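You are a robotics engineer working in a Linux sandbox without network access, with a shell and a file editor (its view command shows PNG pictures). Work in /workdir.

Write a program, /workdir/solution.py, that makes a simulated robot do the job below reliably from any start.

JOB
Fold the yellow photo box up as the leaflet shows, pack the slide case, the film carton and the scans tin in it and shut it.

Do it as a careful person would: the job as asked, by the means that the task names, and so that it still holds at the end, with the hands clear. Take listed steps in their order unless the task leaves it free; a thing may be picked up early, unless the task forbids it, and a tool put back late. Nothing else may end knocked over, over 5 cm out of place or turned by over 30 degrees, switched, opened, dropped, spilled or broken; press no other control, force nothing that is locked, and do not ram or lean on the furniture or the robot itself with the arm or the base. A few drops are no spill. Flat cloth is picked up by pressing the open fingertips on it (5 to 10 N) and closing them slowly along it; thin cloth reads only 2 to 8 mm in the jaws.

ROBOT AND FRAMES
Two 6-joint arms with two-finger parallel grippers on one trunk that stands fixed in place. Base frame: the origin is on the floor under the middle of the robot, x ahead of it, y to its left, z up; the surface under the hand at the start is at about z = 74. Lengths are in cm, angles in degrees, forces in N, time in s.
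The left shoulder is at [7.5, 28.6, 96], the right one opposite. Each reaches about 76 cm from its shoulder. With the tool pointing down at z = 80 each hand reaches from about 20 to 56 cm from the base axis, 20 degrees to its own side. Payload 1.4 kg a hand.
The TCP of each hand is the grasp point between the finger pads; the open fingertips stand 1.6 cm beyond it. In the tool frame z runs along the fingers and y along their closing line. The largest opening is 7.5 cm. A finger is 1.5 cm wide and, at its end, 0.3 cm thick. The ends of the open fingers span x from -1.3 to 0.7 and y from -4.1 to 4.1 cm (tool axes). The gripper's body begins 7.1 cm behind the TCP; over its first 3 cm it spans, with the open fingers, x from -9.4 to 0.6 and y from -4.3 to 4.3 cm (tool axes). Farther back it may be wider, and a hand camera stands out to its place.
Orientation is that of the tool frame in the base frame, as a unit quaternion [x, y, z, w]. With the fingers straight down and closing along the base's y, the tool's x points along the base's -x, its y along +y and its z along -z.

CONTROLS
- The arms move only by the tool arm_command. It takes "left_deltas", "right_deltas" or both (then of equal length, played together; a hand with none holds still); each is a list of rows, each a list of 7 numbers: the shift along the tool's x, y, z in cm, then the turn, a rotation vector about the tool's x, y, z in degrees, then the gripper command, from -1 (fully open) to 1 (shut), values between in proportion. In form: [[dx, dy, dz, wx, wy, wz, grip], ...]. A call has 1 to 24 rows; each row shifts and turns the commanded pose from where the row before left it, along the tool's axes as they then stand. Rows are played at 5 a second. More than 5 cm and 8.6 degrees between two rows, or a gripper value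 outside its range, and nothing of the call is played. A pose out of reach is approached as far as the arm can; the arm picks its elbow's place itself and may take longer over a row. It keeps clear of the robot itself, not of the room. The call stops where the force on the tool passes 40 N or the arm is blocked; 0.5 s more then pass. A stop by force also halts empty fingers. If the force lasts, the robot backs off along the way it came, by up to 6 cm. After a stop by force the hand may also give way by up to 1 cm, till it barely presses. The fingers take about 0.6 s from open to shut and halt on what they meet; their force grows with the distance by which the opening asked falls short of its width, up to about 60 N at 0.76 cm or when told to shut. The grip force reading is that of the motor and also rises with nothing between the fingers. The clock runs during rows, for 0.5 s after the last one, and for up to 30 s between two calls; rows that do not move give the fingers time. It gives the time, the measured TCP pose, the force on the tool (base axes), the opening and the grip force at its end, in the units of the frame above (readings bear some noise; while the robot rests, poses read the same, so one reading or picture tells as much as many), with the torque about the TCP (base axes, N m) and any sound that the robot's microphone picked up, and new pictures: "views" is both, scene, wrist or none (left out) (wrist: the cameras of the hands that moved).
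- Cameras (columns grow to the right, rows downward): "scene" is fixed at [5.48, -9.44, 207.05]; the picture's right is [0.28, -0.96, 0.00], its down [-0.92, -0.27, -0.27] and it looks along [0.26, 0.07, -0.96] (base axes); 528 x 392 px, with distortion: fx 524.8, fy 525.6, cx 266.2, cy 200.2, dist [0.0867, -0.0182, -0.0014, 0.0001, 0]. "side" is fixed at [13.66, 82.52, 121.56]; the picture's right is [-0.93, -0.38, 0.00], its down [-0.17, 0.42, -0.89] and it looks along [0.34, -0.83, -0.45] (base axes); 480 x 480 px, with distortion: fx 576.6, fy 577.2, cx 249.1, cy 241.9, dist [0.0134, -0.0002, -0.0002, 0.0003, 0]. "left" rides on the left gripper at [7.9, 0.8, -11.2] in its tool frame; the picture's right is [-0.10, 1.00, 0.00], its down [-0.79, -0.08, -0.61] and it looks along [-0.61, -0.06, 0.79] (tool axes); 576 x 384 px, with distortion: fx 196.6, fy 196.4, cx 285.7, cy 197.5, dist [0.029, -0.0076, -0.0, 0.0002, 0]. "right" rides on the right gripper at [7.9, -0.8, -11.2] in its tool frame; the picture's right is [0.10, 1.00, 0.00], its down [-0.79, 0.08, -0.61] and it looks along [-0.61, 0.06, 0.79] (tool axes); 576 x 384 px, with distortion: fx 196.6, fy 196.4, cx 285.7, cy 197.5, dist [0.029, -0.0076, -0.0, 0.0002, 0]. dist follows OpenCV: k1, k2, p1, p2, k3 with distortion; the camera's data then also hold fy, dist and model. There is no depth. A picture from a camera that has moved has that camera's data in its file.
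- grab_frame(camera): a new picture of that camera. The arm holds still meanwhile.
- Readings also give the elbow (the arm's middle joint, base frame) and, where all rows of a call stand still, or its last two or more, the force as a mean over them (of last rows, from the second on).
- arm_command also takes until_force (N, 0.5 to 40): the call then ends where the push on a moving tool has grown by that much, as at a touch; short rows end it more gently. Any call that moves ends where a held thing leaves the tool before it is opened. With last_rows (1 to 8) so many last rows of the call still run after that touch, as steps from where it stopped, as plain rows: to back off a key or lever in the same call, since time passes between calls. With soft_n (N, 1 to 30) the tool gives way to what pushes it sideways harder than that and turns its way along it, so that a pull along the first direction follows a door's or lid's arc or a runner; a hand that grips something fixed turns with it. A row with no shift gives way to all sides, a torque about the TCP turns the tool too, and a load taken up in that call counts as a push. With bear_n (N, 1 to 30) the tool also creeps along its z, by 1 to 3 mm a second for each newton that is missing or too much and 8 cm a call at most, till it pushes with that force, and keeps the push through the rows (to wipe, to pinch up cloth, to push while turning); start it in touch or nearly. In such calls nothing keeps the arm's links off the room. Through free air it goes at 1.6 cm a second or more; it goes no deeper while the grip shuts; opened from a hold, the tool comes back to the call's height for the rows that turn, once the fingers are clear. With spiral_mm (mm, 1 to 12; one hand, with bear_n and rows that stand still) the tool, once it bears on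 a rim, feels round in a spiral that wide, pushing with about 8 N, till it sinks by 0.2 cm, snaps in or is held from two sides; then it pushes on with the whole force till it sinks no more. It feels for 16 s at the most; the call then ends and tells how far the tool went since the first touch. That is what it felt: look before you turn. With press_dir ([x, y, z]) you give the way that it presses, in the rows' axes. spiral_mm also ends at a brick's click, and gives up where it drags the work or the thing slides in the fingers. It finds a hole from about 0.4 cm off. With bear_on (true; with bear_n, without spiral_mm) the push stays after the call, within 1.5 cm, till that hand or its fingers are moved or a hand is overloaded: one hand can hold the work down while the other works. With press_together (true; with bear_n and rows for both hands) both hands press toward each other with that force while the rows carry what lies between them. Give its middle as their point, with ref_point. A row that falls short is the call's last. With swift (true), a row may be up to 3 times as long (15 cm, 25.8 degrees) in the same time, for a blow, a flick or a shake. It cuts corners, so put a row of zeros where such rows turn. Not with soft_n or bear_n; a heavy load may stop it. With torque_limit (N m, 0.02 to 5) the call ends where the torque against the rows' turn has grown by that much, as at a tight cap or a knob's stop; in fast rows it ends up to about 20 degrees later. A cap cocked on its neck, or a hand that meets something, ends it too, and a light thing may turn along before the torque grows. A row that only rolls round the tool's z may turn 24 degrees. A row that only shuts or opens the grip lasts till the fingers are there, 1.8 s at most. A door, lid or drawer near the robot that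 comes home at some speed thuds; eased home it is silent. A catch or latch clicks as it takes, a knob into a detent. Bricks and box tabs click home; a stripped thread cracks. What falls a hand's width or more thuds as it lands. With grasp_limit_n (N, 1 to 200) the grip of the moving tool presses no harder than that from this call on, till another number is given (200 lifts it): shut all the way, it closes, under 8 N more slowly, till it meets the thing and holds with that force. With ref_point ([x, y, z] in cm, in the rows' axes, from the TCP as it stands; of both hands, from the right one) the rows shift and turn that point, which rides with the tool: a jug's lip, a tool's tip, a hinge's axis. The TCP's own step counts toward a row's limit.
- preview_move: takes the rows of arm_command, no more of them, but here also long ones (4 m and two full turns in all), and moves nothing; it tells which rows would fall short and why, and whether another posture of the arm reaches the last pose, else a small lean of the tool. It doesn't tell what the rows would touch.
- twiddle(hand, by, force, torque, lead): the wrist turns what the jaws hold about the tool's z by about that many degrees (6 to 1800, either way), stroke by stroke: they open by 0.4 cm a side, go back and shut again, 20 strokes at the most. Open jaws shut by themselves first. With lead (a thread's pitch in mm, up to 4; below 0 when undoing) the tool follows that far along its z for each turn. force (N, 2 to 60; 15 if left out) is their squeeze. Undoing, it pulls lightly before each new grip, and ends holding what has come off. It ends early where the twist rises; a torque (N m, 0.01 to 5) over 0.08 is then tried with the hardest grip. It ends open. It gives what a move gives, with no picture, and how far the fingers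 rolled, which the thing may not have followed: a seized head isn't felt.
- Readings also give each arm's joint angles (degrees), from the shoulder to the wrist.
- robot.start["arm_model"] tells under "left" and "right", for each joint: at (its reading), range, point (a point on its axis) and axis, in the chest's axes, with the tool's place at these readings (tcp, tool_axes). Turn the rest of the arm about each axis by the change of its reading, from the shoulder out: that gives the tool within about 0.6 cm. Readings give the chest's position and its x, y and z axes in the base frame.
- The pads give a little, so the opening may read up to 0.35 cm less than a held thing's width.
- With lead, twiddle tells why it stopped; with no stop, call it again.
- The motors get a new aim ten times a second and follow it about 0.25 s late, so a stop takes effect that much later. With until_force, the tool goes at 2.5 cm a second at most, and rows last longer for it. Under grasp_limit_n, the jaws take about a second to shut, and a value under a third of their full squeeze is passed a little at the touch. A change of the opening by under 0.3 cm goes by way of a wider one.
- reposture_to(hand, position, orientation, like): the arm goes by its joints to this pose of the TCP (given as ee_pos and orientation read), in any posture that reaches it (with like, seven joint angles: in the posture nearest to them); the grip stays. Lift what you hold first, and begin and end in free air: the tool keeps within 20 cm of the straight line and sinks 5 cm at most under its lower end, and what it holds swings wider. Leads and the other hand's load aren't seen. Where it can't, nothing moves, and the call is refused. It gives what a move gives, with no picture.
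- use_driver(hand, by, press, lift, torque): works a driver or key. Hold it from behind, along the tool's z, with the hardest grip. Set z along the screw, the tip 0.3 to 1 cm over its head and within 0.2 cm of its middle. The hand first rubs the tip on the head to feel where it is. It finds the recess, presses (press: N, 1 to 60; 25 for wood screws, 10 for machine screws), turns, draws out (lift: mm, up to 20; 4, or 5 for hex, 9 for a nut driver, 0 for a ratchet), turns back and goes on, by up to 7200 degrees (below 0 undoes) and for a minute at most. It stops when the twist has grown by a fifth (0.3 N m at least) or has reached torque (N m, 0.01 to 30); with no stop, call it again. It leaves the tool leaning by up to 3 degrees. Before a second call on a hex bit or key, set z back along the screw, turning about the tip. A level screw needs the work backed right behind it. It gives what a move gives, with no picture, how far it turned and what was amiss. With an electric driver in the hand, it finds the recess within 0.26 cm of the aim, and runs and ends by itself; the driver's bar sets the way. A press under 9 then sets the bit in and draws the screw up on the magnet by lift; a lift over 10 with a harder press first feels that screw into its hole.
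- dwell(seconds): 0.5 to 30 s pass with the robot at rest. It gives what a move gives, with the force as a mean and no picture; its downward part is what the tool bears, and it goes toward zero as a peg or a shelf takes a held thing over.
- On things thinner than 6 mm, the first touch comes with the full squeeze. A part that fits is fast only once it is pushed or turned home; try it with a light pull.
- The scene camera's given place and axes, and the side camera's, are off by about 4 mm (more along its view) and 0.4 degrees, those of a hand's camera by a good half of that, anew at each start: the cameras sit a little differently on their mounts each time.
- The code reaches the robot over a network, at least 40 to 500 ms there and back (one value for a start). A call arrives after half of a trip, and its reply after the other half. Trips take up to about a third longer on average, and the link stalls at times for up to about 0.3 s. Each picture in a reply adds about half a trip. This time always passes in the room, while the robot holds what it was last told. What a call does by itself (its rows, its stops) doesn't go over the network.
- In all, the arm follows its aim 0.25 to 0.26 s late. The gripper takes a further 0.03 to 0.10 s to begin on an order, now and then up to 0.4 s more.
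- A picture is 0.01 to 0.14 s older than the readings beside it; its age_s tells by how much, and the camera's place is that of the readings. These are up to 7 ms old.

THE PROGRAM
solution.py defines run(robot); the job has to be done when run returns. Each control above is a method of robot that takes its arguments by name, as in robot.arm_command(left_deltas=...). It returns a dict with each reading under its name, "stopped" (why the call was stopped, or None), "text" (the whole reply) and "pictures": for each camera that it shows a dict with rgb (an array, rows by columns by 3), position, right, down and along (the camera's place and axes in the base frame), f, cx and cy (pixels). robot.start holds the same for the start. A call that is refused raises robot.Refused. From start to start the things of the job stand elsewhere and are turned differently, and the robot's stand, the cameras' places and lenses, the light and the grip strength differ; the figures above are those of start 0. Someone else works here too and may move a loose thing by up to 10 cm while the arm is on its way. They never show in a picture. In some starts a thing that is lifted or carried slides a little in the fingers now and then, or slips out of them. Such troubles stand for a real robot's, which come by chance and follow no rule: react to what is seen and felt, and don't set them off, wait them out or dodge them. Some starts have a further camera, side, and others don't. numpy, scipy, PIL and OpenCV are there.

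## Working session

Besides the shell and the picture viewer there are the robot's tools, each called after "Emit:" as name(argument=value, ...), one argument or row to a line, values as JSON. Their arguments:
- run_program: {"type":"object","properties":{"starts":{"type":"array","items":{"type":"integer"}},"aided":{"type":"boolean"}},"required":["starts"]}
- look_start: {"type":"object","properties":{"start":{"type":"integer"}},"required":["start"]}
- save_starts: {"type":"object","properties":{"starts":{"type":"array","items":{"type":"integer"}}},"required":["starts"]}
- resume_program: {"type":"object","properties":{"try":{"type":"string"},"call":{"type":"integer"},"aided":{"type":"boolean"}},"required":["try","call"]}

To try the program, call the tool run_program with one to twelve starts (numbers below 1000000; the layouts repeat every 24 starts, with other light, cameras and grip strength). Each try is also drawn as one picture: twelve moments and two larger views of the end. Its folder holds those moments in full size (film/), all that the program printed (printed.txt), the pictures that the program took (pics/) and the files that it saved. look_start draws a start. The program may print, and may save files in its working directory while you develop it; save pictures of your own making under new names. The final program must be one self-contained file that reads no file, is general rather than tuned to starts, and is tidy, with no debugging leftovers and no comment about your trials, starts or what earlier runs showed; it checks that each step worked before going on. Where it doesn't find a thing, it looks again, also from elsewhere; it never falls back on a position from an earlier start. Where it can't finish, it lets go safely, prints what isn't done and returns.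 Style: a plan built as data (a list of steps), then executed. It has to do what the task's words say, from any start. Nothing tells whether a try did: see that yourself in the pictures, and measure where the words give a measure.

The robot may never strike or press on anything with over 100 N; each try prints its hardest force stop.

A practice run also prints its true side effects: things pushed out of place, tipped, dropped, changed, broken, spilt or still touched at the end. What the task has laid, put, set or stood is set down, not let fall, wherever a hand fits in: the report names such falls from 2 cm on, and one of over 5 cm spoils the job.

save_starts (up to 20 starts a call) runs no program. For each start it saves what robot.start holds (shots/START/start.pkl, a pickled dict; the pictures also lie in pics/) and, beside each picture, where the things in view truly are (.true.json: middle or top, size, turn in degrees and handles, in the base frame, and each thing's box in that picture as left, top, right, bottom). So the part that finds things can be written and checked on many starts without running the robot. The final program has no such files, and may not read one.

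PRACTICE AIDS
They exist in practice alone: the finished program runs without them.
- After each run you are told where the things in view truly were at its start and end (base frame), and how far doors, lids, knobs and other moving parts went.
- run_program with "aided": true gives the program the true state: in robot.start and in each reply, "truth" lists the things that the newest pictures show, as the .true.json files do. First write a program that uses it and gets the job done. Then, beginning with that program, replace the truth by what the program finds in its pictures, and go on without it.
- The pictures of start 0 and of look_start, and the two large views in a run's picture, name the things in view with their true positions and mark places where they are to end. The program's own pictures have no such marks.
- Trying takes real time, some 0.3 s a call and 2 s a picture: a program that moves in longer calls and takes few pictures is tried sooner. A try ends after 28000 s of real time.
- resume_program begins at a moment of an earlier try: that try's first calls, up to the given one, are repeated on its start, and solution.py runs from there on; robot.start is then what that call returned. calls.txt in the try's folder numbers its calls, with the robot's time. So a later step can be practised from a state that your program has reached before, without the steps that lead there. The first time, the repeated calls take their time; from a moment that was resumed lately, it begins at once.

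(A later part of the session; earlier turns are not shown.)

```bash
        if norm((thing.place - planned) / [3, 3, 20]) > 1:
            raise Failed(f'the {thing.name} has moved')
        start, lying = thing.place + grasp[2] * Z, CARD * self.in_box(thing.place)
        self.arms.settle(hand, *pose(start, thing.size[2] + 0.3))
        self.arms.follow(hand, *pose(start, lying), speed=4, rest=1)
        self.arms.grip(hand, 0.0, rows=6, grasp_limit_n=22)
        width = self.arms.gap(hand)
        if abs(width - thing.size[1] + 0.15) > 0.6:
            raise Failed(f'the {thing.name} is not in the jaws')
        self.arms.follow(hand, *pose(np.linspace(start, target, 7), height), speed=10, spin=30, rest=1)
        self.keeps(hand, thing, width)
        if floor:
            self.look(hand)
            target = self.in_room(self.in_box_frame(target, box))
        self.arms.settle(hand, *pose(target, height - 0.7))
        self.arms.settle(hand, *pose(target, floor + 1.3), within=0.25)
        self.keeps(hand, thing, width)
        self.arms.follow(hand, *pose(target, floor - 0.7), speed=2, until_force=7.0)
        self.arms.grip(hand, min(width + 1.1, OPEN), rows=4)
        self.arms.follow(hand, *pose(target, height), rest=1)
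        thing.place = target
        self.spot(hand, thing)
        return True

    def keeps(self, hand, thing, width):
        if self.arms.gap(hand) < width - 0.7:
            raise Failed(f'the {thing.name} slipped out of the jaws')

    def in_box_frame(self, place, box=None):
        box = self.belief['box'] if box is None else box
        return (place - box) @ turn(Z, box[2])

    def in_room(self, places):
        return self.belief['box'] + places @ self.belief.box()[1].T

    def in_box(self, place):
        return (abs(self.in_box_frame(place)[:2]) < [8.65, 7.65]).all()

    def spot(self, hand, thing):
        """Takes a close look at a thing through the camera of the hand that is over it."""
        view = self.view(hand)
        self.belief.fit(view)
        view.eye, view.axes = self.belief.camera(view)
        height, width = view.clear.shape
        rays = view.rays(grid(np.arange(1, height, 3), np.arange(1, width, 3))[:, ::-1]) @ view.axes.T
        eye = self.belief.camera_in_box(view)[0]
        depth = card_depth(panel_poses(self.belief.angles()), eye, rays @ self.belief.box()[1])
        hidden = np.isfinite(depth) & (eye[2] + np.nan_to_num(depth, posinf=0) * rays[:, 2] > thing.size[2] + 0.4)
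        hidden = cv2.resize(hidden.reshape(len(range(1, height, 3)), -1).astype(np.float32), (width, height))
        place, merit = thing.fit(Colours(view, self.things), thing.place, 3, CARD * self.in_box(thing.place), hidden)
        if merit < 0.3:
            raise Failed(f'the {thing.name} is not where it was')
        thing.place = place

    def slots(self, thing):
        """Free places for a thing in the box frame and their costs; the slots may be mirrored either way."""
        places = grid(np.arange(-4.3, 4.4, 0.1), np.arange(-3.4, 4, 0.1), [0] if thing.round else [0, 90])
        corners = thing.at(places, thing.corners[:len(thing.corners) // 2])
        good = ((abs(corners[..., :2] - [0, 0.3]) < [6.6, 5.5]).all((1, 2)))
        places, packed = places[good], [other for other in self.things if other.packed is not None]

        def misplaced(thing, places, mirror):
            off = places - thing.slot * mirror - [0, 0.3, 0]
            return norm(off[..., :2]) ** 2 + 4 * sind(off[..., 2]) ** 2 * (not thing.round)

        costs = np.min([misplaced(thing, places, mirror) + sum(misplaced(other, other.packed, mirror) for other in packed) / 4
                        for mirror in grid([-1, 1], [-1, 1], 1)], 0) / 2
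        for other in packed:
            apart = np.maximum(Outline(other.at(other.packed, other.corners)).outside(thing.at(places, thing.corners)).min(1),
                               Outline(thing.corners).outside((other.at(other.packed, other.corners) - places[:, None] * [1, 1, 0]) @ turn(Z, places[:, 2])).min(1))
            middles = norm((places - other.packed)[:, :2])
            costs += np.where((apart > 0.35) & (middles > 3.5), 6 * np.maximum(1.1 - apart, 0) ** 2, np.inf)
        picked = []
        for i in np.argsort(costs)[:np.isfinite(costs).sum()]:
            if len(picked) < 24 and all(norm((places[i] - places[j]) / [1, 1, 45]) > 0.55 for j in picked):
                picked.append(i)
        which, yaw = grid(picked, np.arange(0, 360, 30 if thing.round else 180)).T
        return places[which.astype(int)] + np.outer(yaw, Z), costs[which.astype(int)]

    def pack(self, thing):
        """Sets a thing down on the floor of the box, by way of a handier spot on the table if need be."""
        self.let_go()
        self.watch(self.view('scene'))
        self.within_reach(pack_stroke())
        for _ in range(4):
            places, costs = self.slots(thing)
            if not self.transfer(thing, self.in_room(places), costs, CARD):
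                p, R = self.belief.box()
                self.set_aside(thing, cKDTree((p + self.card()[::5] @ R.T)[:, :2]))
            elif (abs(thing.at(self.in_box_frame(thing.place), thing.corners)[:, :2] - [0, 0.3]) < [7.4, 6.3]).all():
                thing.packed = self.in_box_frame(thing.place)
                return
        raise Failed(f'the {thing.name} does not lie well in the box')


E
cat > src/g_lfold.py <<'E'
# ---------------------------------------------------------------- folding
ROLLED = {'front wall': 90, 'wall top': 76, 'inner wall': 103, 'left side': 89, 'right side': 89,
          'left front ear': 90, 'right front ear': 90, 'left back ear': 92, 'right back ear': 88}
UNROLLED = {'front wall': 52, 'wall top': 42, 'inner wall': 58, 'left side': 85, 'right side': 85}


class Job(Mover):
    """The folds of the leaflet."""

    def rise(self, name):
        return self.belief[name][0]

    def fold(self, name, enough, most):
        """Folds a flat panel up with one hand, pinch by pinch, until it rests at the angle that is enough."""
        stroke = fold_stroke(name, enough)
        self.take_stance(stroke)
        for _ in range(8):
            if self.rise(name) > enough:
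                return self.trace(stroke, self.way(stroke, INNER) + [0, 0, 6, 0, 0, 0])
            self.pinch(stroke, name, most)
        raise Failed(f'the {name} does not stay up')

    def pinch(self, stroke, name, most):
        """Takes a panel as far over as one pinch and one roll of the hand will, and looks where it stays."""
        angle = self.rise(name)
        ways, reached, shut = pinch_ways(span(name), angle, 45 if angle > 4 else 28, most)
        self.set_down(stroke, ways[0])
        ways[:, 2] = self.way(stroke, INNER)[2]
        stopped = self.trace(stroke, ways[1], [0, 0, -stroke.press[0]], gaps=shut, rest=3, grasp_limit_n=14 if angle < 4 else 10)
        stroke.press += -6 if stopped else 0.6 * np.clip(21 - self.arms.force(stroke.hand)[2], -8, 5)
        if not stopped:
            ways[:, :2] = self.way(stroke, INNER)[:2]
            pushes = np.linspace([0, 0, -stroke.press[0]], [0, -4 * (angle > 45), -stroke.press[1]], 5)[1:]
            stopped = self.trace(stroke, ways[2:], pushes, gaps=shut, spin=22, rest=3 if angle > 18 else 0)
            stroke.press[1] += -6 if stopped else 0.6 * np.clip(21 - self.arms.force(stroke.hand)[2], -8, 5)
        if angle > 55 and not stopped:
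            self.arms.wait(12)
        way = self.way(stroke, INNER)
        way[4] = OPEN
        self.trace(stroke, [way, [0, way[1], 1.2, 25, OPEN, INNER], [0, way[1], 2.5, 0, OPEN, INNER]], rest=1)
        if stopped:
            self.arms.swing(stroke.hand, self.arms.goal[stroke.hand])
        self.belief.loosen('box', [0.6, 0.6, 2])
        self.belief.expect(name, max(sprung_back(reached), angle), 8)
        if 'side' in name and angle > 45:
            for ear in family(name)[1:]:
                self.belief.expect(ear, -7, 6)
        self.look(stroke.hand, name)

    def tuck(self, name):
        """Turns an ear in, nearly onto its side wall, so that it springs back to a right angle."""
        side = PANELS[name].parent
        stroke = tuck_stroke(name, self.rise(side))
        self.take_stance(stroke)
        ways = tuck_stroke(name, self.rise(side)).ways
        self.trace(stroke, ways[:2])
        self.trace(stroke, ways[2:10], speed=7, rest=8)
        self.trace(stroke, ways[10:], rest=1)
        self.belief.loosen('box', [0.5, 0.5, 2])
        self.belief.expect(side, self.rise(side) - 3, 6)
        self.belief.expect(name, 85, 8)
        self.look(stroke.hand, name)
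        if self.rise(name) < 68:
            raise Failed(f'the {name} does not stay in')

    def nudge(self, side):
        """Sets a side wall as upright as its crease will leave it."""
        stroke = nudge_stroke(side)
        self.take_stance(stroke)
        self.trace(stroke, stroke.ways[:3], rest=3)
        self.trace(stroke, stroke.ways[3:])
        self.belief.expect(side, 84, 3)

    def raise_front(self):
        """Hooks the lifted edge of the inner wall and takes the front wall upright."""
        if self.rise('inner wall') < 12:
            self.fold('inner wall', 14, 144)
        stroke, (ways, pushes) = raise_stroke(), front_ways(RAISING)
        self.take_stance(stroke)
        self.approach(stroke, stroke.ways[1])
        self.trace(stroke, ways, pushes, speed=5, rest=8)
        self.trace(stroke, [ways[-2], ways[-3] + [0, 2, 1, 0, 0, 0], ways[-3] + [0, 4, 4, 10, 0, 0]], rest=1)
        self.belief.loosen('box', [0.4, 0.4, 1.5])
        self.belief.expect('front wall', 48, 6)
        self.belief.expect('inner wall', 25, 5)
        self.look(stroke.hand, 'front wall')
        if self.rise('front wall') < 28:
            raise Failed('the front wall did not come up')

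    def roll_front(self):
        """Rolls the wall top and the inner wall over the ears until the inner wall's tabs catch on the base."""
        stroke, (ways, pushes) = roll_stroke(), front_ways(ROLLING)
        self.within_reach(stroke)
        for side in ('left side', 'right side'):
            self.nudge(side)
        self.take_stance(stroke)
        hand = stroke.hand
        if self.rise('wall top') < 25:
            self.approach(stroke, stroke.ways[1])
            self.trace(stroke, ways, pushes, speed=4)
        else:
            self.trace(stroke, RESUMING[:2])
            self.trace(stroke, RESUMING[2:], [0, -3, 0], speed=4)
        self.trace(stroke, DRAGGING[0], [0, 1, -4], speed=4, grasp_limit_n=20)
        self.let_go()
        for way in DRAGGING[1:]:
            if self.trace(stroke, way, [0, 0, -3], speed=3):
                self.trace(stroke, way, [0, 0, -3], speed=3)
        self.trace(stroke, [0, -0.3, 1.4, 3, 2.4, MIDDLE], gaps=0.0, rest=6, grasp_limit_n=35)
        way = self.way(stroke, INNER)
        self.trace(stroke, [*way[:2], way[2] - 0.2, 10, 1.6, INNER], [0, 3, -8], gaps=0.0, spin=10, rest=2)
        self.arms.send({hand: [[0.0] * 6 + [self.arms.grip_value(gap)] for gap in np.linspace(0.9, 2.3, 10)]})
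        self.arms.grip(hand, OPEN, rows=3)
        self.trace(stroke, [0, self.way(stroke, MIDDLE)[1], 9, 0, OPEN, MIDDLE], rest=1)
        self.belief.loosen('box', [0.5, 1, 2])
        if self.belief.decide(self.view(hand), [ROLLED, {**ROLLED, **UNROLLED}]):
            raise Failed('the inner wall sprang out again')

    def lock_front(self):
        """Presses the wall top down until both tabs have clicked into their slots."""
        stroke = lock_stroke()
        self.take_stance(stroke)
        for along in (0, -4.5, 4.5):
            ways = stroke.ways + [along, 0, 0, 0, 0, 0]
            self.approach(stroke, ways[1])
            for newtons in (8, 15, 22):
                self.trace(stroke, ways[2], [0, 0, -newtons], speed=2, rest=2)
            self.trace(stroke, ways[0])
            if self.arms.clicks >= 2:
                for name in family('front wall'):
                    self.belief.expect(name, 90, 1)
                return
        raise Failed('the tabs did not click')

    def raise_back(self):
        """Takes the lid by a wing and swings the back wall upright, long enough for its crease to set."""
        stroke = lift_stroke()
        self.take_stance(stroke)
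        self.approach(stroke, stroke.ways[0] - [0, 1, 1.5, 0, 0, 0])
        self.trace(stroke, stroke.ways[1])
        self.arms.grip(stroke.hand, 0.0, rows=4, grasp_limit_n=10)
        for way in stroke.ways[2:]:
            self.trace(stroke, way, gaps=0.0)
        self.arms.wait(15)
        self.arms.grip(stroke.hand, 3.5, rows=4)
        self.belief.expect('back wall', 40, 6)
        self.belief.expect('lid', 0, 4)
        self.belief.expect('left wing', 91, 3)
        self.trace(stroke, stroke.ways[-1] + [0, 0, 3, -10, 0, 0], rest=1)
        self.let_go()
        self.belief.loosen('box', [0.5, 0.5, 2])
        self.look(stroke.hand, 'back wall')
        if self.rise('back wall') < 24:
            raise Failed('the back wall did not come up')

    def shut(self):
        """Pushes the back wall upright and the lid down; the other hand steadies the box, then guides the flap in."""
        stroke, (ways, pushes) = shut_stroke(self.rise('back wall'), self.rise('lid')), lid_ways(SHUTTING)
        self.take_stance(stroke)
        self.trace(stroke, stroke.ways[1])
        for way, push in zip(ways, pushes):
            self.trace(stroke, way, push, speed=5)
        poke = Stroke('front wall', [], np.zeros((1, 4)), ())
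        poke.adopt(self.belief.box(), self.holding, self.arms.pose(self.holding)[1])
        self.holding = None
        self.arms.leaning = set(HANDS)
        for depth in (0, 0.5, 0.9):
            if self.guide_flap(stroke, poke, depth):
                break
        else:
            raise Failed('the flap does not go in')
        (way,), (push,) = lid_ways([(90, 92)])
        self.insist(stroke, way, push, speed=2)
        self.arms.wait(25)
        self.trace(stroke, way + [0, 0, 1.5, 0, 0, 0], speed=1)
        self.trace(stroke, way + [0, 3, 7, 0, 0, 0])
        self.arms.leaning.clear()
        self.arms.wait(8)
        self.belief.loosen('box', [0.5, 0.8, 2])
        shut = {'back wall': 88, 'lid': 91, 'flap': 88}
        if self.belief.decide(self.view(poke.hand), [shut, {**shut, 'back wall': 85, 'lid': 76, 'flap': 95}, {'back wall': 50, 'lid': 45, 'flap': 65}]):
            raise Failed('the lid does not stay shut')

    def guide_flap(self, stroke, poke, depth):
        """With the lid held ajar, bends the flap in past the front wall and lowers the lid onto it; tells whether it is in."""
        lid, pushes = lid_ways([(90, angle) for angle in (60, 65, 71, 77, 80)])
        corners = grid([-1.3, 0.7], [-0.3, 0.3], 0) @ (self.arms.pose(poke.hand)[1].T @ self.belief.box()[1] @ poke.axes)
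        ahead = corners[corners[:, 1].argmin()]
        flap = np.array([[0, out - ahead[1], up - ahead[2], 0, 0, MIDDLE] for out, up in (
            (4, 9.5), (3.8, 12.5), (0.8, 10.4), (-2.3 - depth, 8.6), (-2.1 - depth, 7.7), (-1.3, 7.2))])
        self.trace(stroke, lid[0], pushes[0])
        self.trace(poke, flap[:2], rest=2)
        self.belief.loosen('box', [0.4, 1, 2])
        for name, angle, spread in (('back wall', 88, 3), ('lid', 58, 5), ('flap', self.rise('flap'), 6)):
            self.belief.expect(name, angle, spread)
        self.look(poke.hand)
        self.insist(stroke, lid[1], pushes[1], speed=3)
        self.trace(poke, flap[2])
        push = self.insist(poke, flap[3], [0, -4, -1], speed=3)
        for k in (2, 3):
            courses = self.course(stroke, lid[k], pushes[k] + [0, -2, 0]), self.course(poke, flap[k + 2], push)
            self.arms.send({course[0]: self.arms.rows(*course, least=5) for course in courses})
        self.trace(stroke, lid[4], pushes[4], speed=3)
        self.trace(poke, flap[:2], rest=2)
        self.belief.loosen('box', [0.4, 0.8, 2])
        guesses = [{'back wall': 88, 'lid': 80, 'flap': 93}, {'back wall': 88, 'lid': 78, 'flap': 60}, {'back wall': 88, 'lid': 71, 'flap': 88}]
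        return self.belief.decide(self.view(poke.hand), guesses) == 0


E
cat > src/h_run.py <<'E'
# ---------------------------------------------------------------- the plan
class Step:
    """What to do, the stroke that has to be within reach for it, and the angles that it leaves."""

    def __init__(self, words, action, args, stroke, leaves):
        self.words, self.action, self.args, self.stroke, self.leaves = words, action, args, stroke, leaves


def fold_step(name, enough, most):
    return Step(f'fold the {name} up', Job.fold, (name, enough, most), fold_stroke(name, enough), {name: enough + 6})


def make_plan(job):
    """The steps in the leaflet's order; of the two sides, the one that is easier to reach comes first."""
    sides = [fold_step(side, 79, 144) for side in ('right side', 'left side')]
    sides.sort(key=lambda step: min(job.consider(step.stroke, job.belief.box(), job.things)[0], 20)
               + 20 * (not job.supported(step.stroke, job.belief['box'])))
    ears = [f'{side} {end} ear' for end in ('back', 'front') for side in ('left', 'right')]
    return [
        *sides,
        Step('lift the edge of the inner wall', Job.fold, ('inner wall', 14, 144), fold_stroke('inner wall', 14), {'inner wall': 20}),
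        *[Step(f'turn the {ear} in', Job.tuck, (ear,), tuck_stroke(ear), {ear: 88}) for ear in ears],
        Step('fold the front wall up', Job.raise_front, (), raise_stroke(), {'front wall': 46}),
        Step('roll the inner wall over the ears', Job.roll_front, (), roll_stroke(), ROLLED),
        Step('press the tabs into their slots', Job.lock_front, (), lock_stroke(), {}),
        fold_step('left wing', 88, 155), fold_step('right wing', 88, 155), fold_step('flap', 45, 108),
        Step('fold the back wall up', Job.raise_back, (), lift_stroke(), {'back wall': 38}),
        *[Step(f'pack the {thing.name}', Job.pack, (thing,), pack_stroke(), {}) for thing in job.things],
        Step('shut the lid', Job.shut, (), shut_stroke(), {})]


def carry_out(job, steps):
    """Does the first of the steps; where it fails, looks at everything anew and tries again."""
    reach = True
    for attempt in range(7):
        try:
            if not reach:
                reach = True
                job.relocate(steps)
            return steps[0].action(job, *steps[0].args)
        except OutOfReach as error:
            reach, trouble = False, error
        except Failed as error:
            trouble = error
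            job.recover()
    raise trouble


def run(robot):
    job, plan = Job(robot), None
    try:
        job.survey()
        plan = make_plan(job)
        while plan:
            carry_out(job, plan)
            plan.pop(0)
        print('The box is folded, packed and shut.')
    except (Failed, robot.Refused) as error:
        print(f'Stopped: {error}. Not done:', '; '.join(step.words for step in plan) if plan else 'the whole job')
    try:
        job.withdraw()
    except (Failed, robot.Refused) as error:
        print(f'The hands could not be taken all the way back: {error}')
E
python3 - <<'E'
s=open('/workdir/src/a_geom.py').read()
s=s.replace('import cv2\n','from itertools import combinations, product\n\nimport cv2\n').replace('import map_coordinates','import map_coordinates, uniform_filter')
open('/workdir/src/a_geom.py','w').write(s)
s=open('/workdir/src/f_plan.py').read()
s=s.replace("FRONT_STANCES =","RESUMING = np.array([[0, out, up, roll, gap, OUTER] for out, up, roll, gap in (\n    (7, 6, -35, OPEN), (4.5, 2.6, -35, OPEN), (2.4, 2.8, -35, OPEN), (0.2, 3.3, -33, OPEN), (0.3, 3.6, -18, 5.8))])\nFRONT_STANCES =")
open('/workdir/src/f_plan.py','w').write(s)
s=open('/workdir/src/g_job.py').read()
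s=s.replace('''    # ----- holding the box and working on it
''','''    def recover(self):
        """Takes the hands away and finds the box and the loose things anew."""
        self.withdraw()
        self.belief.loosen('box', [1.5, 1.5, 5])
        self.look('scene')
        self.search([thing for thing in self.things if thing.packed is None])

    # ----- holding the box and working on it
''')
open('/workdir/src/g_job.py','w').write(s)
E
ls src
```

```text
a_geom.py
b_arm.py
c_box.py
d_vision.py
d_wthings.py
e_arms.py
f_plan.py
g_job.py
g_kmove.py
g_lfold.py
h_run.py
```

```bash
cd /workdir && ls -la . src dev && wc src/*
```

```text
.:
total 188
drwxr-xr-x 10 agent agent   4096 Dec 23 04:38 .
drwxr-xr-x 22 root  root    4096 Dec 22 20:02 ..
drwxr-xr-x  2 agent agent   4096 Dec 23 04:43 dev
-rw-r--r--  1 agent agent   1955 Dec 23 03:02 dry.py
-rw-r--r--  1 agent agent    496 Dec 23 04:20 dry2.py
-rwxr-xr-x  1 agent agent    126 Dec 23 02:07 lf.sh
-rwxr-xr-x  1 agent agent    159 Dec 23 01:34 lg.sh
-rwxr-xr-x  1 agent agent    470 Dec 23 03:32 mk.sh
-rwxr-xr-x  1 agent agent    209 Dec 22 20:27 mo.sh
drwxr-xr-x  2 agent agent   4096 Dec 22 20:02 pics
drwxr-xr-x 53 agent agent   4096 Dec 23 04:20 runs
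drwxr-xr-x 26 agent agent   4096 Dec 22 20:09 shots
-rw-r--r--  1 agent agent 111559 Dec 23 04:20 solution.py
drwxr-xr-x  2 agent agent   4096 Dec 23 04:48 src
drwxr-xr-x  2 agent agent   4096 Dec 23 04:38 src_045
drwxr-xr-x  3 agent agent   4096 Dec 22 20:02 start0
-rw-r--r--  1 agent agent    241 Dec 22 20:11 tr.py
drwxr-xr-x  2 agent agent   4096 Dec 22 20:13 v

dev:
total 776
drwxr-xr-x  2 agent agent   4096 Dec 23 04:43 .
drwxr-xr-x 10 agent agent   4096 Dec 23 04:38 ..
-rw-r--r--  1 agent agent   5235 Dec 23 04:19 aid.py
-rw-r--r--  1 agent agent    368 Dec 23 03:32 ang.py
-rw-r--r--  1 agent agent   2187 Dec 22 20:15 base0.py
-rw-r--r--  1 agent agent   3129 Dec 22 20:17 base1.py
-rw-r--r--  1 agent agent   6868 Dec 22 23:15 bot.py
-rw-r--r--  1 agent agent    899 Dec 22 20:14 cam.py
-rw-r--r--  1 agent agent    800 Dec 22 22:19 col.npy
-rw-r--r--  1 agent agent    809 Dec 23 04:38 crops.py
-rw-r--r--  1 agent agent    796 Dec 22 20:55 e1.py
-rw-r--r--  1 agent agent    910 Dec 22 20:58 e2.py
-rw-r--r--  1 agent agent   1430 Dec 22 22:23 e3.py
-rw-r--r--  1 agent agent   2345 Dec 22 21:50 e4.py
-rw-r--r--  1 agent agent    668 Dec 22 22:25 e5.py
-rw-r--r--  1 agent agent    795 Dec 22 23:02 e6.py
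-rw-r--r--  1 agent agent   1103 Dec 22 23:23 e7.py
-rw-r--r--  1 agent agent   3470 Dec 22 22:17 fitcol.py
-rw-r--r--  1 agent agent    752 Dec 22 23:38 fitk.py
-rw-r--r--  1 agent agent   1233 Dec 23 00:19 fitk2.py
-rw-r--r--  1 agent agent   1490 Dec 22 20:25 fitkin.py
-rw-r--r--  1 agent agent    409 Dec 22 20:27 idn.py
-rw-r--r--  1 agent agent   3937 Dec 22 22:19 kin.py
-rw-r--r--  1 agent agent   1386 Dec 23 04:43 maps.py
-rw-r--r--  1 agent agent    730 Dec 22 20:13 mont.py
-rw-r--r--  1 agent agent    617 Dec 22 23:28 orth.py
-rw-r--r--  1 agent agent    887 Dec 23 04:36 orth2.py
-rw-r--r--  1 agent agent   1697 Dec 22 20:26 outl.py
-rw-r--r--  1 agent agent    872 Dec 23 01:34 pin.py
-rw-r--r--  1 agent agent 587680 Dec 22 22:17 prev.pkl
-rw-r--r--  1 agent agent   1051 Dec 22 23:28 reach1.py
-rw-r--r--  1 agent agent   1810 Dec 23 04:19 reach2.py
-rw-r--r--  1 agent agent    346 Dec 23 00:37 rec.py
-rw-r--r--  1 agent agent   1772 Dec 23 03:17 rect.py
-rw-r--r--  1 agent agent   1139 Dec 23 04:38 tab1.py
-rw-r--r--  1 agent agent   2030 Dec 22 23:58 tap.py
-rw-r--r--  1 agent agent   1365 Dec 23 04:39 th1.py
-rw-r--r--  1 agent agent   1630 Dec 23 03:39 top.py
-rw-r--r--  1 agent agent   3490 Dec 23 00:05 v1.py
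-rw-r--r--  1 agent agent   1804 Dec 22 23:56 v2.py
-rw-r--r--  1 agent agent   2657 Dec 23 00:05 v3.py
-rw-r--r--  1 agent agent   2158 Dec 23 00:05 v4.py
-rw-r--r--  1 agent agent   1373 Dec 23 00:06 v5.py
-rw-r--r--  1 agent agent   1164 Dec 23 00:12 v6.py
-rw-r--r--  1 agent agent   1386 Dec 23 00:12 v7.py
-rw-r--r--  1 agent agent   1069 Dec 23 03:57 why.py
-rw-r--r--  1 agent agent   1375 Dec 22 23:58 x1.py
-rw-r--r--  1 agent agent    418 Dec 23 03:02 x2.py
-rw-r--r--  1 agent agent    153 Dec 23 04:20 x3.py

src:
total 128
drwxr-xr-x  2 agent agent  4096 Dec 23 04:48 .
drwxr-xr-x 10 agent agent  4096 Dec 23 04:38 ..
-rw-r--r--  1 agent agent  1800 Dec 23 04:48 a_geom.py
-rw-r--r--  1 agent agent  4948 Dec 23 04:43 b_arm.py
-rw-r--r--  1 agent agent  4257 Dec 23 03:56 c_box.py
-rw-r--r--  1 agent agent 15813 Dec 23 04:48 d_vision.py
-rw-r--r--  1 agent agent  6212 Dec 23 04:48 d_wthings.py
-rw-r--r--  1 agent agent  6699 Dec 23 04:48 e_arms.py
-rw-r--r--  1 agent agent 17303 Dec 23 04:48 f_plan.py
-rw-r--r--  1 agent agent 14338 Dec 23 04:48 g_job.py
-rw-r--r--  1 agent agent 15239 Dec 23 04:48 g_kmove.py
-rw-r--r--  1 agent agent 10746 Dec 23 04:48 g_lfold.py
-rw-r--r--  1 agent agent  2962 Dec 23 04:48 h_run.py
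    67    216   1800 src/a_geom.py
   100    722   4948 src/b_arm.py
    92    576   4257 src/c_box.py
   304   1990  15813 src/d_vision.py
   109    821   6212 src/d_wthings.py
   132    738   6699 src/e_arms.py
   323   2538  17303 src/f_plan.py
   286   1597  14338 src/g_job.py
   255   1746  15239 src/g_kmove.py
   209   1156  10746 src/g_lfold.py
    63    347   2962 src/h_run.py
  1940  12447 100317 total
```

```bash
cd /workdir && cat src/a_geom.py src/b_arm.py src/c_box.py
```

```text
"""Folds the yellow photo box as its leaflet shows, packs three things in it and shuts it.

Lengths are in cm, angles in degrees.  The box frame has its origin on the table under the
middle of the base, -y toward the front wall and +y toward the lid.  A pose is a pair (p, R).
"""
from itertools import combinations, product

import cv2
import numpy as np
from scipy.ndimage import map_coordinates, uniform_filter
from scipy.spatial import ConvexHull, cKDTree
from scipy.spatial.distance import cdist
from scipy.spatial.transform import Rotation

# ---------------------------------------------------------------- geometry
X, Y, Z = np.eye(3)
TABLE = 74.0


def sind(a):
    return np.sin(np.radians(a))


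def cosd(a):
    return np.cos(np.radians(a))


def norm(v):
    return np.linalg.norm(v, axis=-1)


def unit(v):
    return v / np.maximum(norm(v), 1e-9)[..., None]


def turn(axis, angle=1.0):
    """Rotation matrices for the rotation vectors axis * angle (any number of them)."""
    v = np.radians(np.asarray(axis, float) * np.asarray(angle, float)[..., None])
    return Rotation.from_rotvec(v.reshape(-1, 3)).as_matrix().reshape(v.shape + (3,))


def rotvec(R):
    return Rotation.from_matrix(R.reshape(-1, 3, 3)).as_rotvec(degrees=True).reshape(R.shape[:-1])


def apply(R, v):
    return np.einsum('...ij,...j->...i', R, v)


def transposed(R):
    return np.swapaxes(R, -1, -2)


def heading(v):
    return np.degrees(np.arctan2(v[..., 1], v[..., 0]))


def grid(*axes):
    return np.stack(np.meshgrid(*axes, indexing='ij'), -1).reshape(-1, len(axes)).astype(float)


def frame(place):
    """The pose of something that lies on the table at (x, y, yaw); any number of places."""
    place = np.asarray(place, float)
    return place * [1, 1, 0] + TABLE * Z, turn(Z, place[..., 2])


# ---------------------------------------------------------------- the arms
HANDS = {'left': 1, 'right': -1}
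OTHER = {'left': 'right', 'right': 'left'}
JOINT_RANGE = np.array([[-148, 173], [-88, 118], [2, 175], [-88, 88], [2, 178], [-118, 118.0]])
STIFFNESS = np.array([200, 380, 290, 14, 11, 9.0])      # N m per radian
TCP = np.array([4.4, 0, 16.63])                         # from the wrist, tool axes
TIP = 1.6                                               # fingertips beyond the TCP
OPEN = 7.5
UPPER_ARM, FOREARM, WRIST = 26.4, np.array([-6, 0, 24.5]), 7.4


def chain(hand, q):
    """Points, axes and link frames of the six joints."""
    s = HANDS[hand]
    p = np.broadcast_to(np.array([6, 30.0 * s, 96]), q.shape[:-1] + (3,))
    R = np.eye(3)
    points, axes, frames = [], [], []
    links = ((-s * Z, 2 * X), (Y, UPPER_ARM * Z), (Y, FOREARM), (Y, WRIST * Z), (-s * X, 0 * X), (-s * Z, TCP))
    for i, (axis, link) in enumerate(links):
        R = R @ turn(axis, q[..., i] - 90 * (i == 4))
        points.append(p)
        axes.append(R @ axis)
        frames.append(R)
        p = p + R @ link
    return np.stack(points + [p], -2), np.stack(axes, -2), frames


def tool_pose(hand, q):
    points, _, frames = chain(hand, q)
    return points[..., 6, :], frames[5]


def joints_for(hand, p, R):
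    """Joint angles for tool poses, and how many degrees they keep from the limits."""
    s = HANDS[hand]
    wrist = p - R @ TCP - [6, 30 * s, 96]
    yaw = heading(wrist)
    M = turn(Z, -yaw) @ R
    pitch = np.degrees(np.arctan2(M[..., 0, 2], M[..., 2, 2])) % 360
    r = norm(wrist[..., :2]) - 2 - WRIST * sind(pitch)
    z = wrist[..., 2] - WRIST * cosd(pitch)
    fore = norm(FOREARM)
    k = (r * r + z * z - UPPER_ARM ** 2 - fore ** 2) / (2 * UPPER_ARM * fore)
    bend = np.degrees(np.arccos(np.clip(k, -1, 1)))
    shoulder = np.degrees(np.arctan2(r, z) - np.arctan2(fore * sind(bend), UPPER_ARM + fore * cosd(bend)))
    elbow = bend + np.degrees(np.arctan2(-FOREARM[0], FOREARM[2]))
    q = np.stack([-s * yaw, shoulder, elbow, pitch - shoulder - elbow,
                  90 + s * np.degrees(np.arcsin(np.clip(M[..., 1, 2], -1, 1))),
                  -s * np.degrees(np.arctan2(M[..., 1, 0], M[..., 1, 1]))], -1)
    margin = np.minimum(q - JOINT_RANGE[:, 0], JOINT_RANGE[:, 1] - q).min(-1)
    return q, np.minimum(margin, bend - 12 - 100 * np.maximum(k - 1, 0))


def spheres_along(rods, spacing):
    """Rows of (link, x, y, z, radius) that fill the given rods."""
    return np.array([[link, *centre, radius] for link, a, b, radius in rods
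                     for centre in np.linspace(a, b, int(norm(np.subtract(a, b)) / spacing) + 2)])


# Links: 0 forearm, 1 wrist, 2 gripper body and camera.
ARM_SHAPE = spheres_along([
    (0, (-3, 0, -22), (0, 0, -2), 3.7), (0, (0.6, -1.8, 0.7), (0.6, 1.8, 0.7), 3.2),
    (1, (-7.5, 0, 0.8), (-3, 0, 0.4), 2.8), (1, (-7.3, 0, -2.3), (1.4, 0, -2.9), 2.8),
    (2, (-4.4, 0, -18.1), (-4.4, 0, -12), 2.9), (2, (-8.6, -3.9, -8.5), (-8.6, 3.9, -8.5), 1.1),
    (2, (-0.6, -4.0, -8.0), (-0.6, 4.0, -8.0), 1.1), (2, (-5.9, -3.7, -8.4), (-3.3, -3.7, -8.4), 1.1),
    (2, (-5.9, 3.7, -8.4), (-3.3, 3.7, -8.4), 1.1), (2, (2, 0, -12.2), (6, 0, -12.2), 0.9),
    (2, (8.6, -0.5, -12.1), (8.6, 0.5, -12.1), 1.7)], 3.0)
# One finger, from its pad's face outward.
FINGER_SHAPE = spheres_along([
    (2, (0.2, 0.25, 1.3), (0.4, 2.3, -6.4), 0.3), (2, (-0.6, 0.25, 1.2), (-9.3, 2.3, -6.2), 0.3),
    (2, (-2.5, 0.3, -0.5), (-9.2, 0.3, -6.2), 0.3), (2, (0.4, 0.3, -1), (0.4, 0.3, -6.4), 0.3)], 1.4)
RADII = np.r_[ARM_SHAPE[:, 4], FINGER_SHAPE[:, 4], FINGER_SHAPE[:, 4]]


def arm_spheres(hand, q, gap):
    """Centres of the spheres that stand for the arm; RADII gives their sizes."""
    points, _, frames = chain(hand, q)
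    parts = []
    for link, (point, frame) in enumerate(((3, 2), (4, 3), (6, 5))):
        parts.append(points[..., point, None, :] + ARM_SHAPE[ARM_SHAPE[:, 0] == link, 1:4] @ transposed(frames[frame]))
    finger = FINGER_SHAPE[:, 1:4] + np.asarray(gap)[..., None, None] / 2 * Y
    for mirror in (1, -1):
        parts.append(points[..., 6, None, :] + (finger * [1, mirror, 1]) @ transposed(frames[5]))
    return np.concatenate(parts, -2)


def trunk_gap(spheres):
    """Clearance between an arm and the robot's own cross beam."""
    out = np.stack([spheres[..., 0] - 16.2, abs(spheres[..., 1]) - 43.7, abs(spheres[..., 2] - 82.7) - 3.7], -1)
    return (norm(np.maximum(out, 0)) + np.minimum(out.max(-1), 0) - RADII).min(-1)


def arms_gap(many, other):
    """Clearance of each arm posture in many from all the postures in other."""
    a, b = many.reshape(-1, 3).astype(np.float32), other.reshape(-1, 3).astype(np.float32)
    radii = np.tile(RADII, len(b) // len(RADII)).astype(np.float32)
    gaps = np.concatenate([(cdist(part, b) - radii).min(1) for part in np.array_split(a, len(a) // 4000 + 1)])
    return (gaps.reshape(many.shape[:-1]) - RADII).min(-1)


# ---------------------------------------------------------------- the blank
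CARD, WALL = 0.27, 5.3


class Panel:
    """A convex piece of the flat blank, hinged to its parent."""

    def __init__(self, parent, hinge, out, corners):
        self.parent = parent
        self.hinge = np.array([*hinge, CARD / 2])
        self.out = np.array([*out, 0.0])
        self.axis = np.cross(self.out, Z)
        corners = np.array([[x, y, CARD / 2] for x, y in corners])
        if np.cross(corners[1] - corners[0], corners[2] - corners[1])[2] < 0:
            corners = corners[::-1]
        self.corners = corners
        edges = np.roll(corners, -1, 0) - corners
        self.normals = unit(np.cross(edges, Z))
        rim = [(c + e * t, n) for c, e, n in zip(corners, edges, self.normals)
               for t in (np.arange(int(norm(e) / 0.4) + 1) + 0.5) / (int(norm(e) / 0.4) + 1)]
        self.rim, self.rim_normals = map(np.array, zip(*rim))
        grid = np.stack(np.meshgrid(np.arange(-13.65, 14, 0.7), np.arange(-18.9, 32, 0.7), CARD / 2), -1).reshape(-1, 3)
        self.face = grid[self.outside(grid) < -0.1]

    def outside(self, points):
        return (points @ self.normals.T - (self.corners * self.normals).sum(1)).max(-1)


def make_panels():
    def strip(y0, w0, y1, w1):
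        return [(-w0, y0), (w0, y0), (w1, y1), (-w1, y1)]

    panels = {
        'base': Panel(None, (0, 0), (0, 1), strip(-7.65, 8.65, 7.65, 8.65)),
        'front wall': Panel('base', (0, -7.65), (0, -1), strip(-7.65, 8.78, -12.97, 8.78)),
        'wall top': Panel('front wall', (0, -12.97), (0, -1), strip(-12.97, 8.4, -13.64, 8.4)),
        'inner wall': Panel('wall top', (0, -13.64), (0, -1), strip(-13.64, 8.4, -18.73, 8.13)),
        'back wall': Panel('base', (0, 7.65), (0, 1), strip(7.65, 8.6, 12.95, 8.6)),
        'lid': Panel('back wall', (0, 12.95), (0, 1), strip(12.95, 8.25, 27.2, 8.25)),
        'flap': Panel('lid', (0, 27.2), (0, 1), strip(27.2, 7.75, 31.75, 6.55))}
    wing = [(8.2, 13.5), (9.2, 13.8), (10.2, 14.6), (11.3, 16.1), (12.7, 18.65), (12.7, 24.9), (8.2, 26.6)]
    ear = [(9.0, 7.33), (13.8, 7.33), (13.8, 11.3), (12.75, 13.28), (9.0, 13.28)]
    for side, s in (('left', -1), ('right', 1)):
        panels[side + ' side'] = Panel('base', (8.65 * s, 0), (s, 0),
                                       [(8.65 * s, -7.33), (13.97 * s, -7.33), (13.97 * s, 7.33), (8.65 * s, 7.33)])
        panels[side + ' wing'] = Panel('lid', (8.2 * s, 21.7), (s, 0), [(x * s, y) for x, y in wing])
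        for end, e in (('front', -1), ('back', 1)):
            panels[f'{side} {end} ear'] = Panel(side + ' side', (11.3 * s, 7.33 * e), (0, e),
                                                [(x * s, y * e) for x, y in ear])
    return panels


PANELS = make_panels()


def family(name):
    """A panel and all that hang on it."""
    return [name] + [kin for child, panel in PANELS.items() if panel.parent == name for kin in family(child)]


def span(name):
    """How far from its hinge a panel ends, with all that hang on it."""
    return max(((PANELS[kin].corners - PANELS[name].hinge) @ PANELS[name].out).max() for kin in family(name))


def panel_poses(angles):
    """For each panel the pose that takes its points on the flat blank into the box frame."""
    poses = {'base': (np.zeros(3), np.eye(3))}
    for name, panel in PANELS.items():
        if panel.parent:
            p, R = poses[panel.parent]
            fold = turn(panel.axis, angles.get(name, 0.0))
            poses[name] = (p + R @ (panel.hinge - fold @ panel.hinge), R @ fold)
    return poses


def card_points(poses, part, names=PANELS):
    return np.vstack([poses[n][0] + getattr(PANELS[n], part) @ poses[n][1].T for n in names])


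def card_depth(poses, eye, rays, skip=()):
    """How far along each ray from the eye (box frame) the nearest card lies."""
    depth = np.full(len(rays), np.inf)
    for name, (p, R) in poses.items():
        if name not in skip:
            origin, way = (eye - p) @ R, rays @ R
            t = (CARD / 2 - origin[2]) / np.where(abs(way[:, 2]) < 1e-9, 1e-9, way[:, 2])
            hit = (t > 0) & (PANELS[name].outside(origin + t[:, None] * way) < 0.02)
            depth = np.where(hit, np.minimum(depth, t), depth)
    return depth
```

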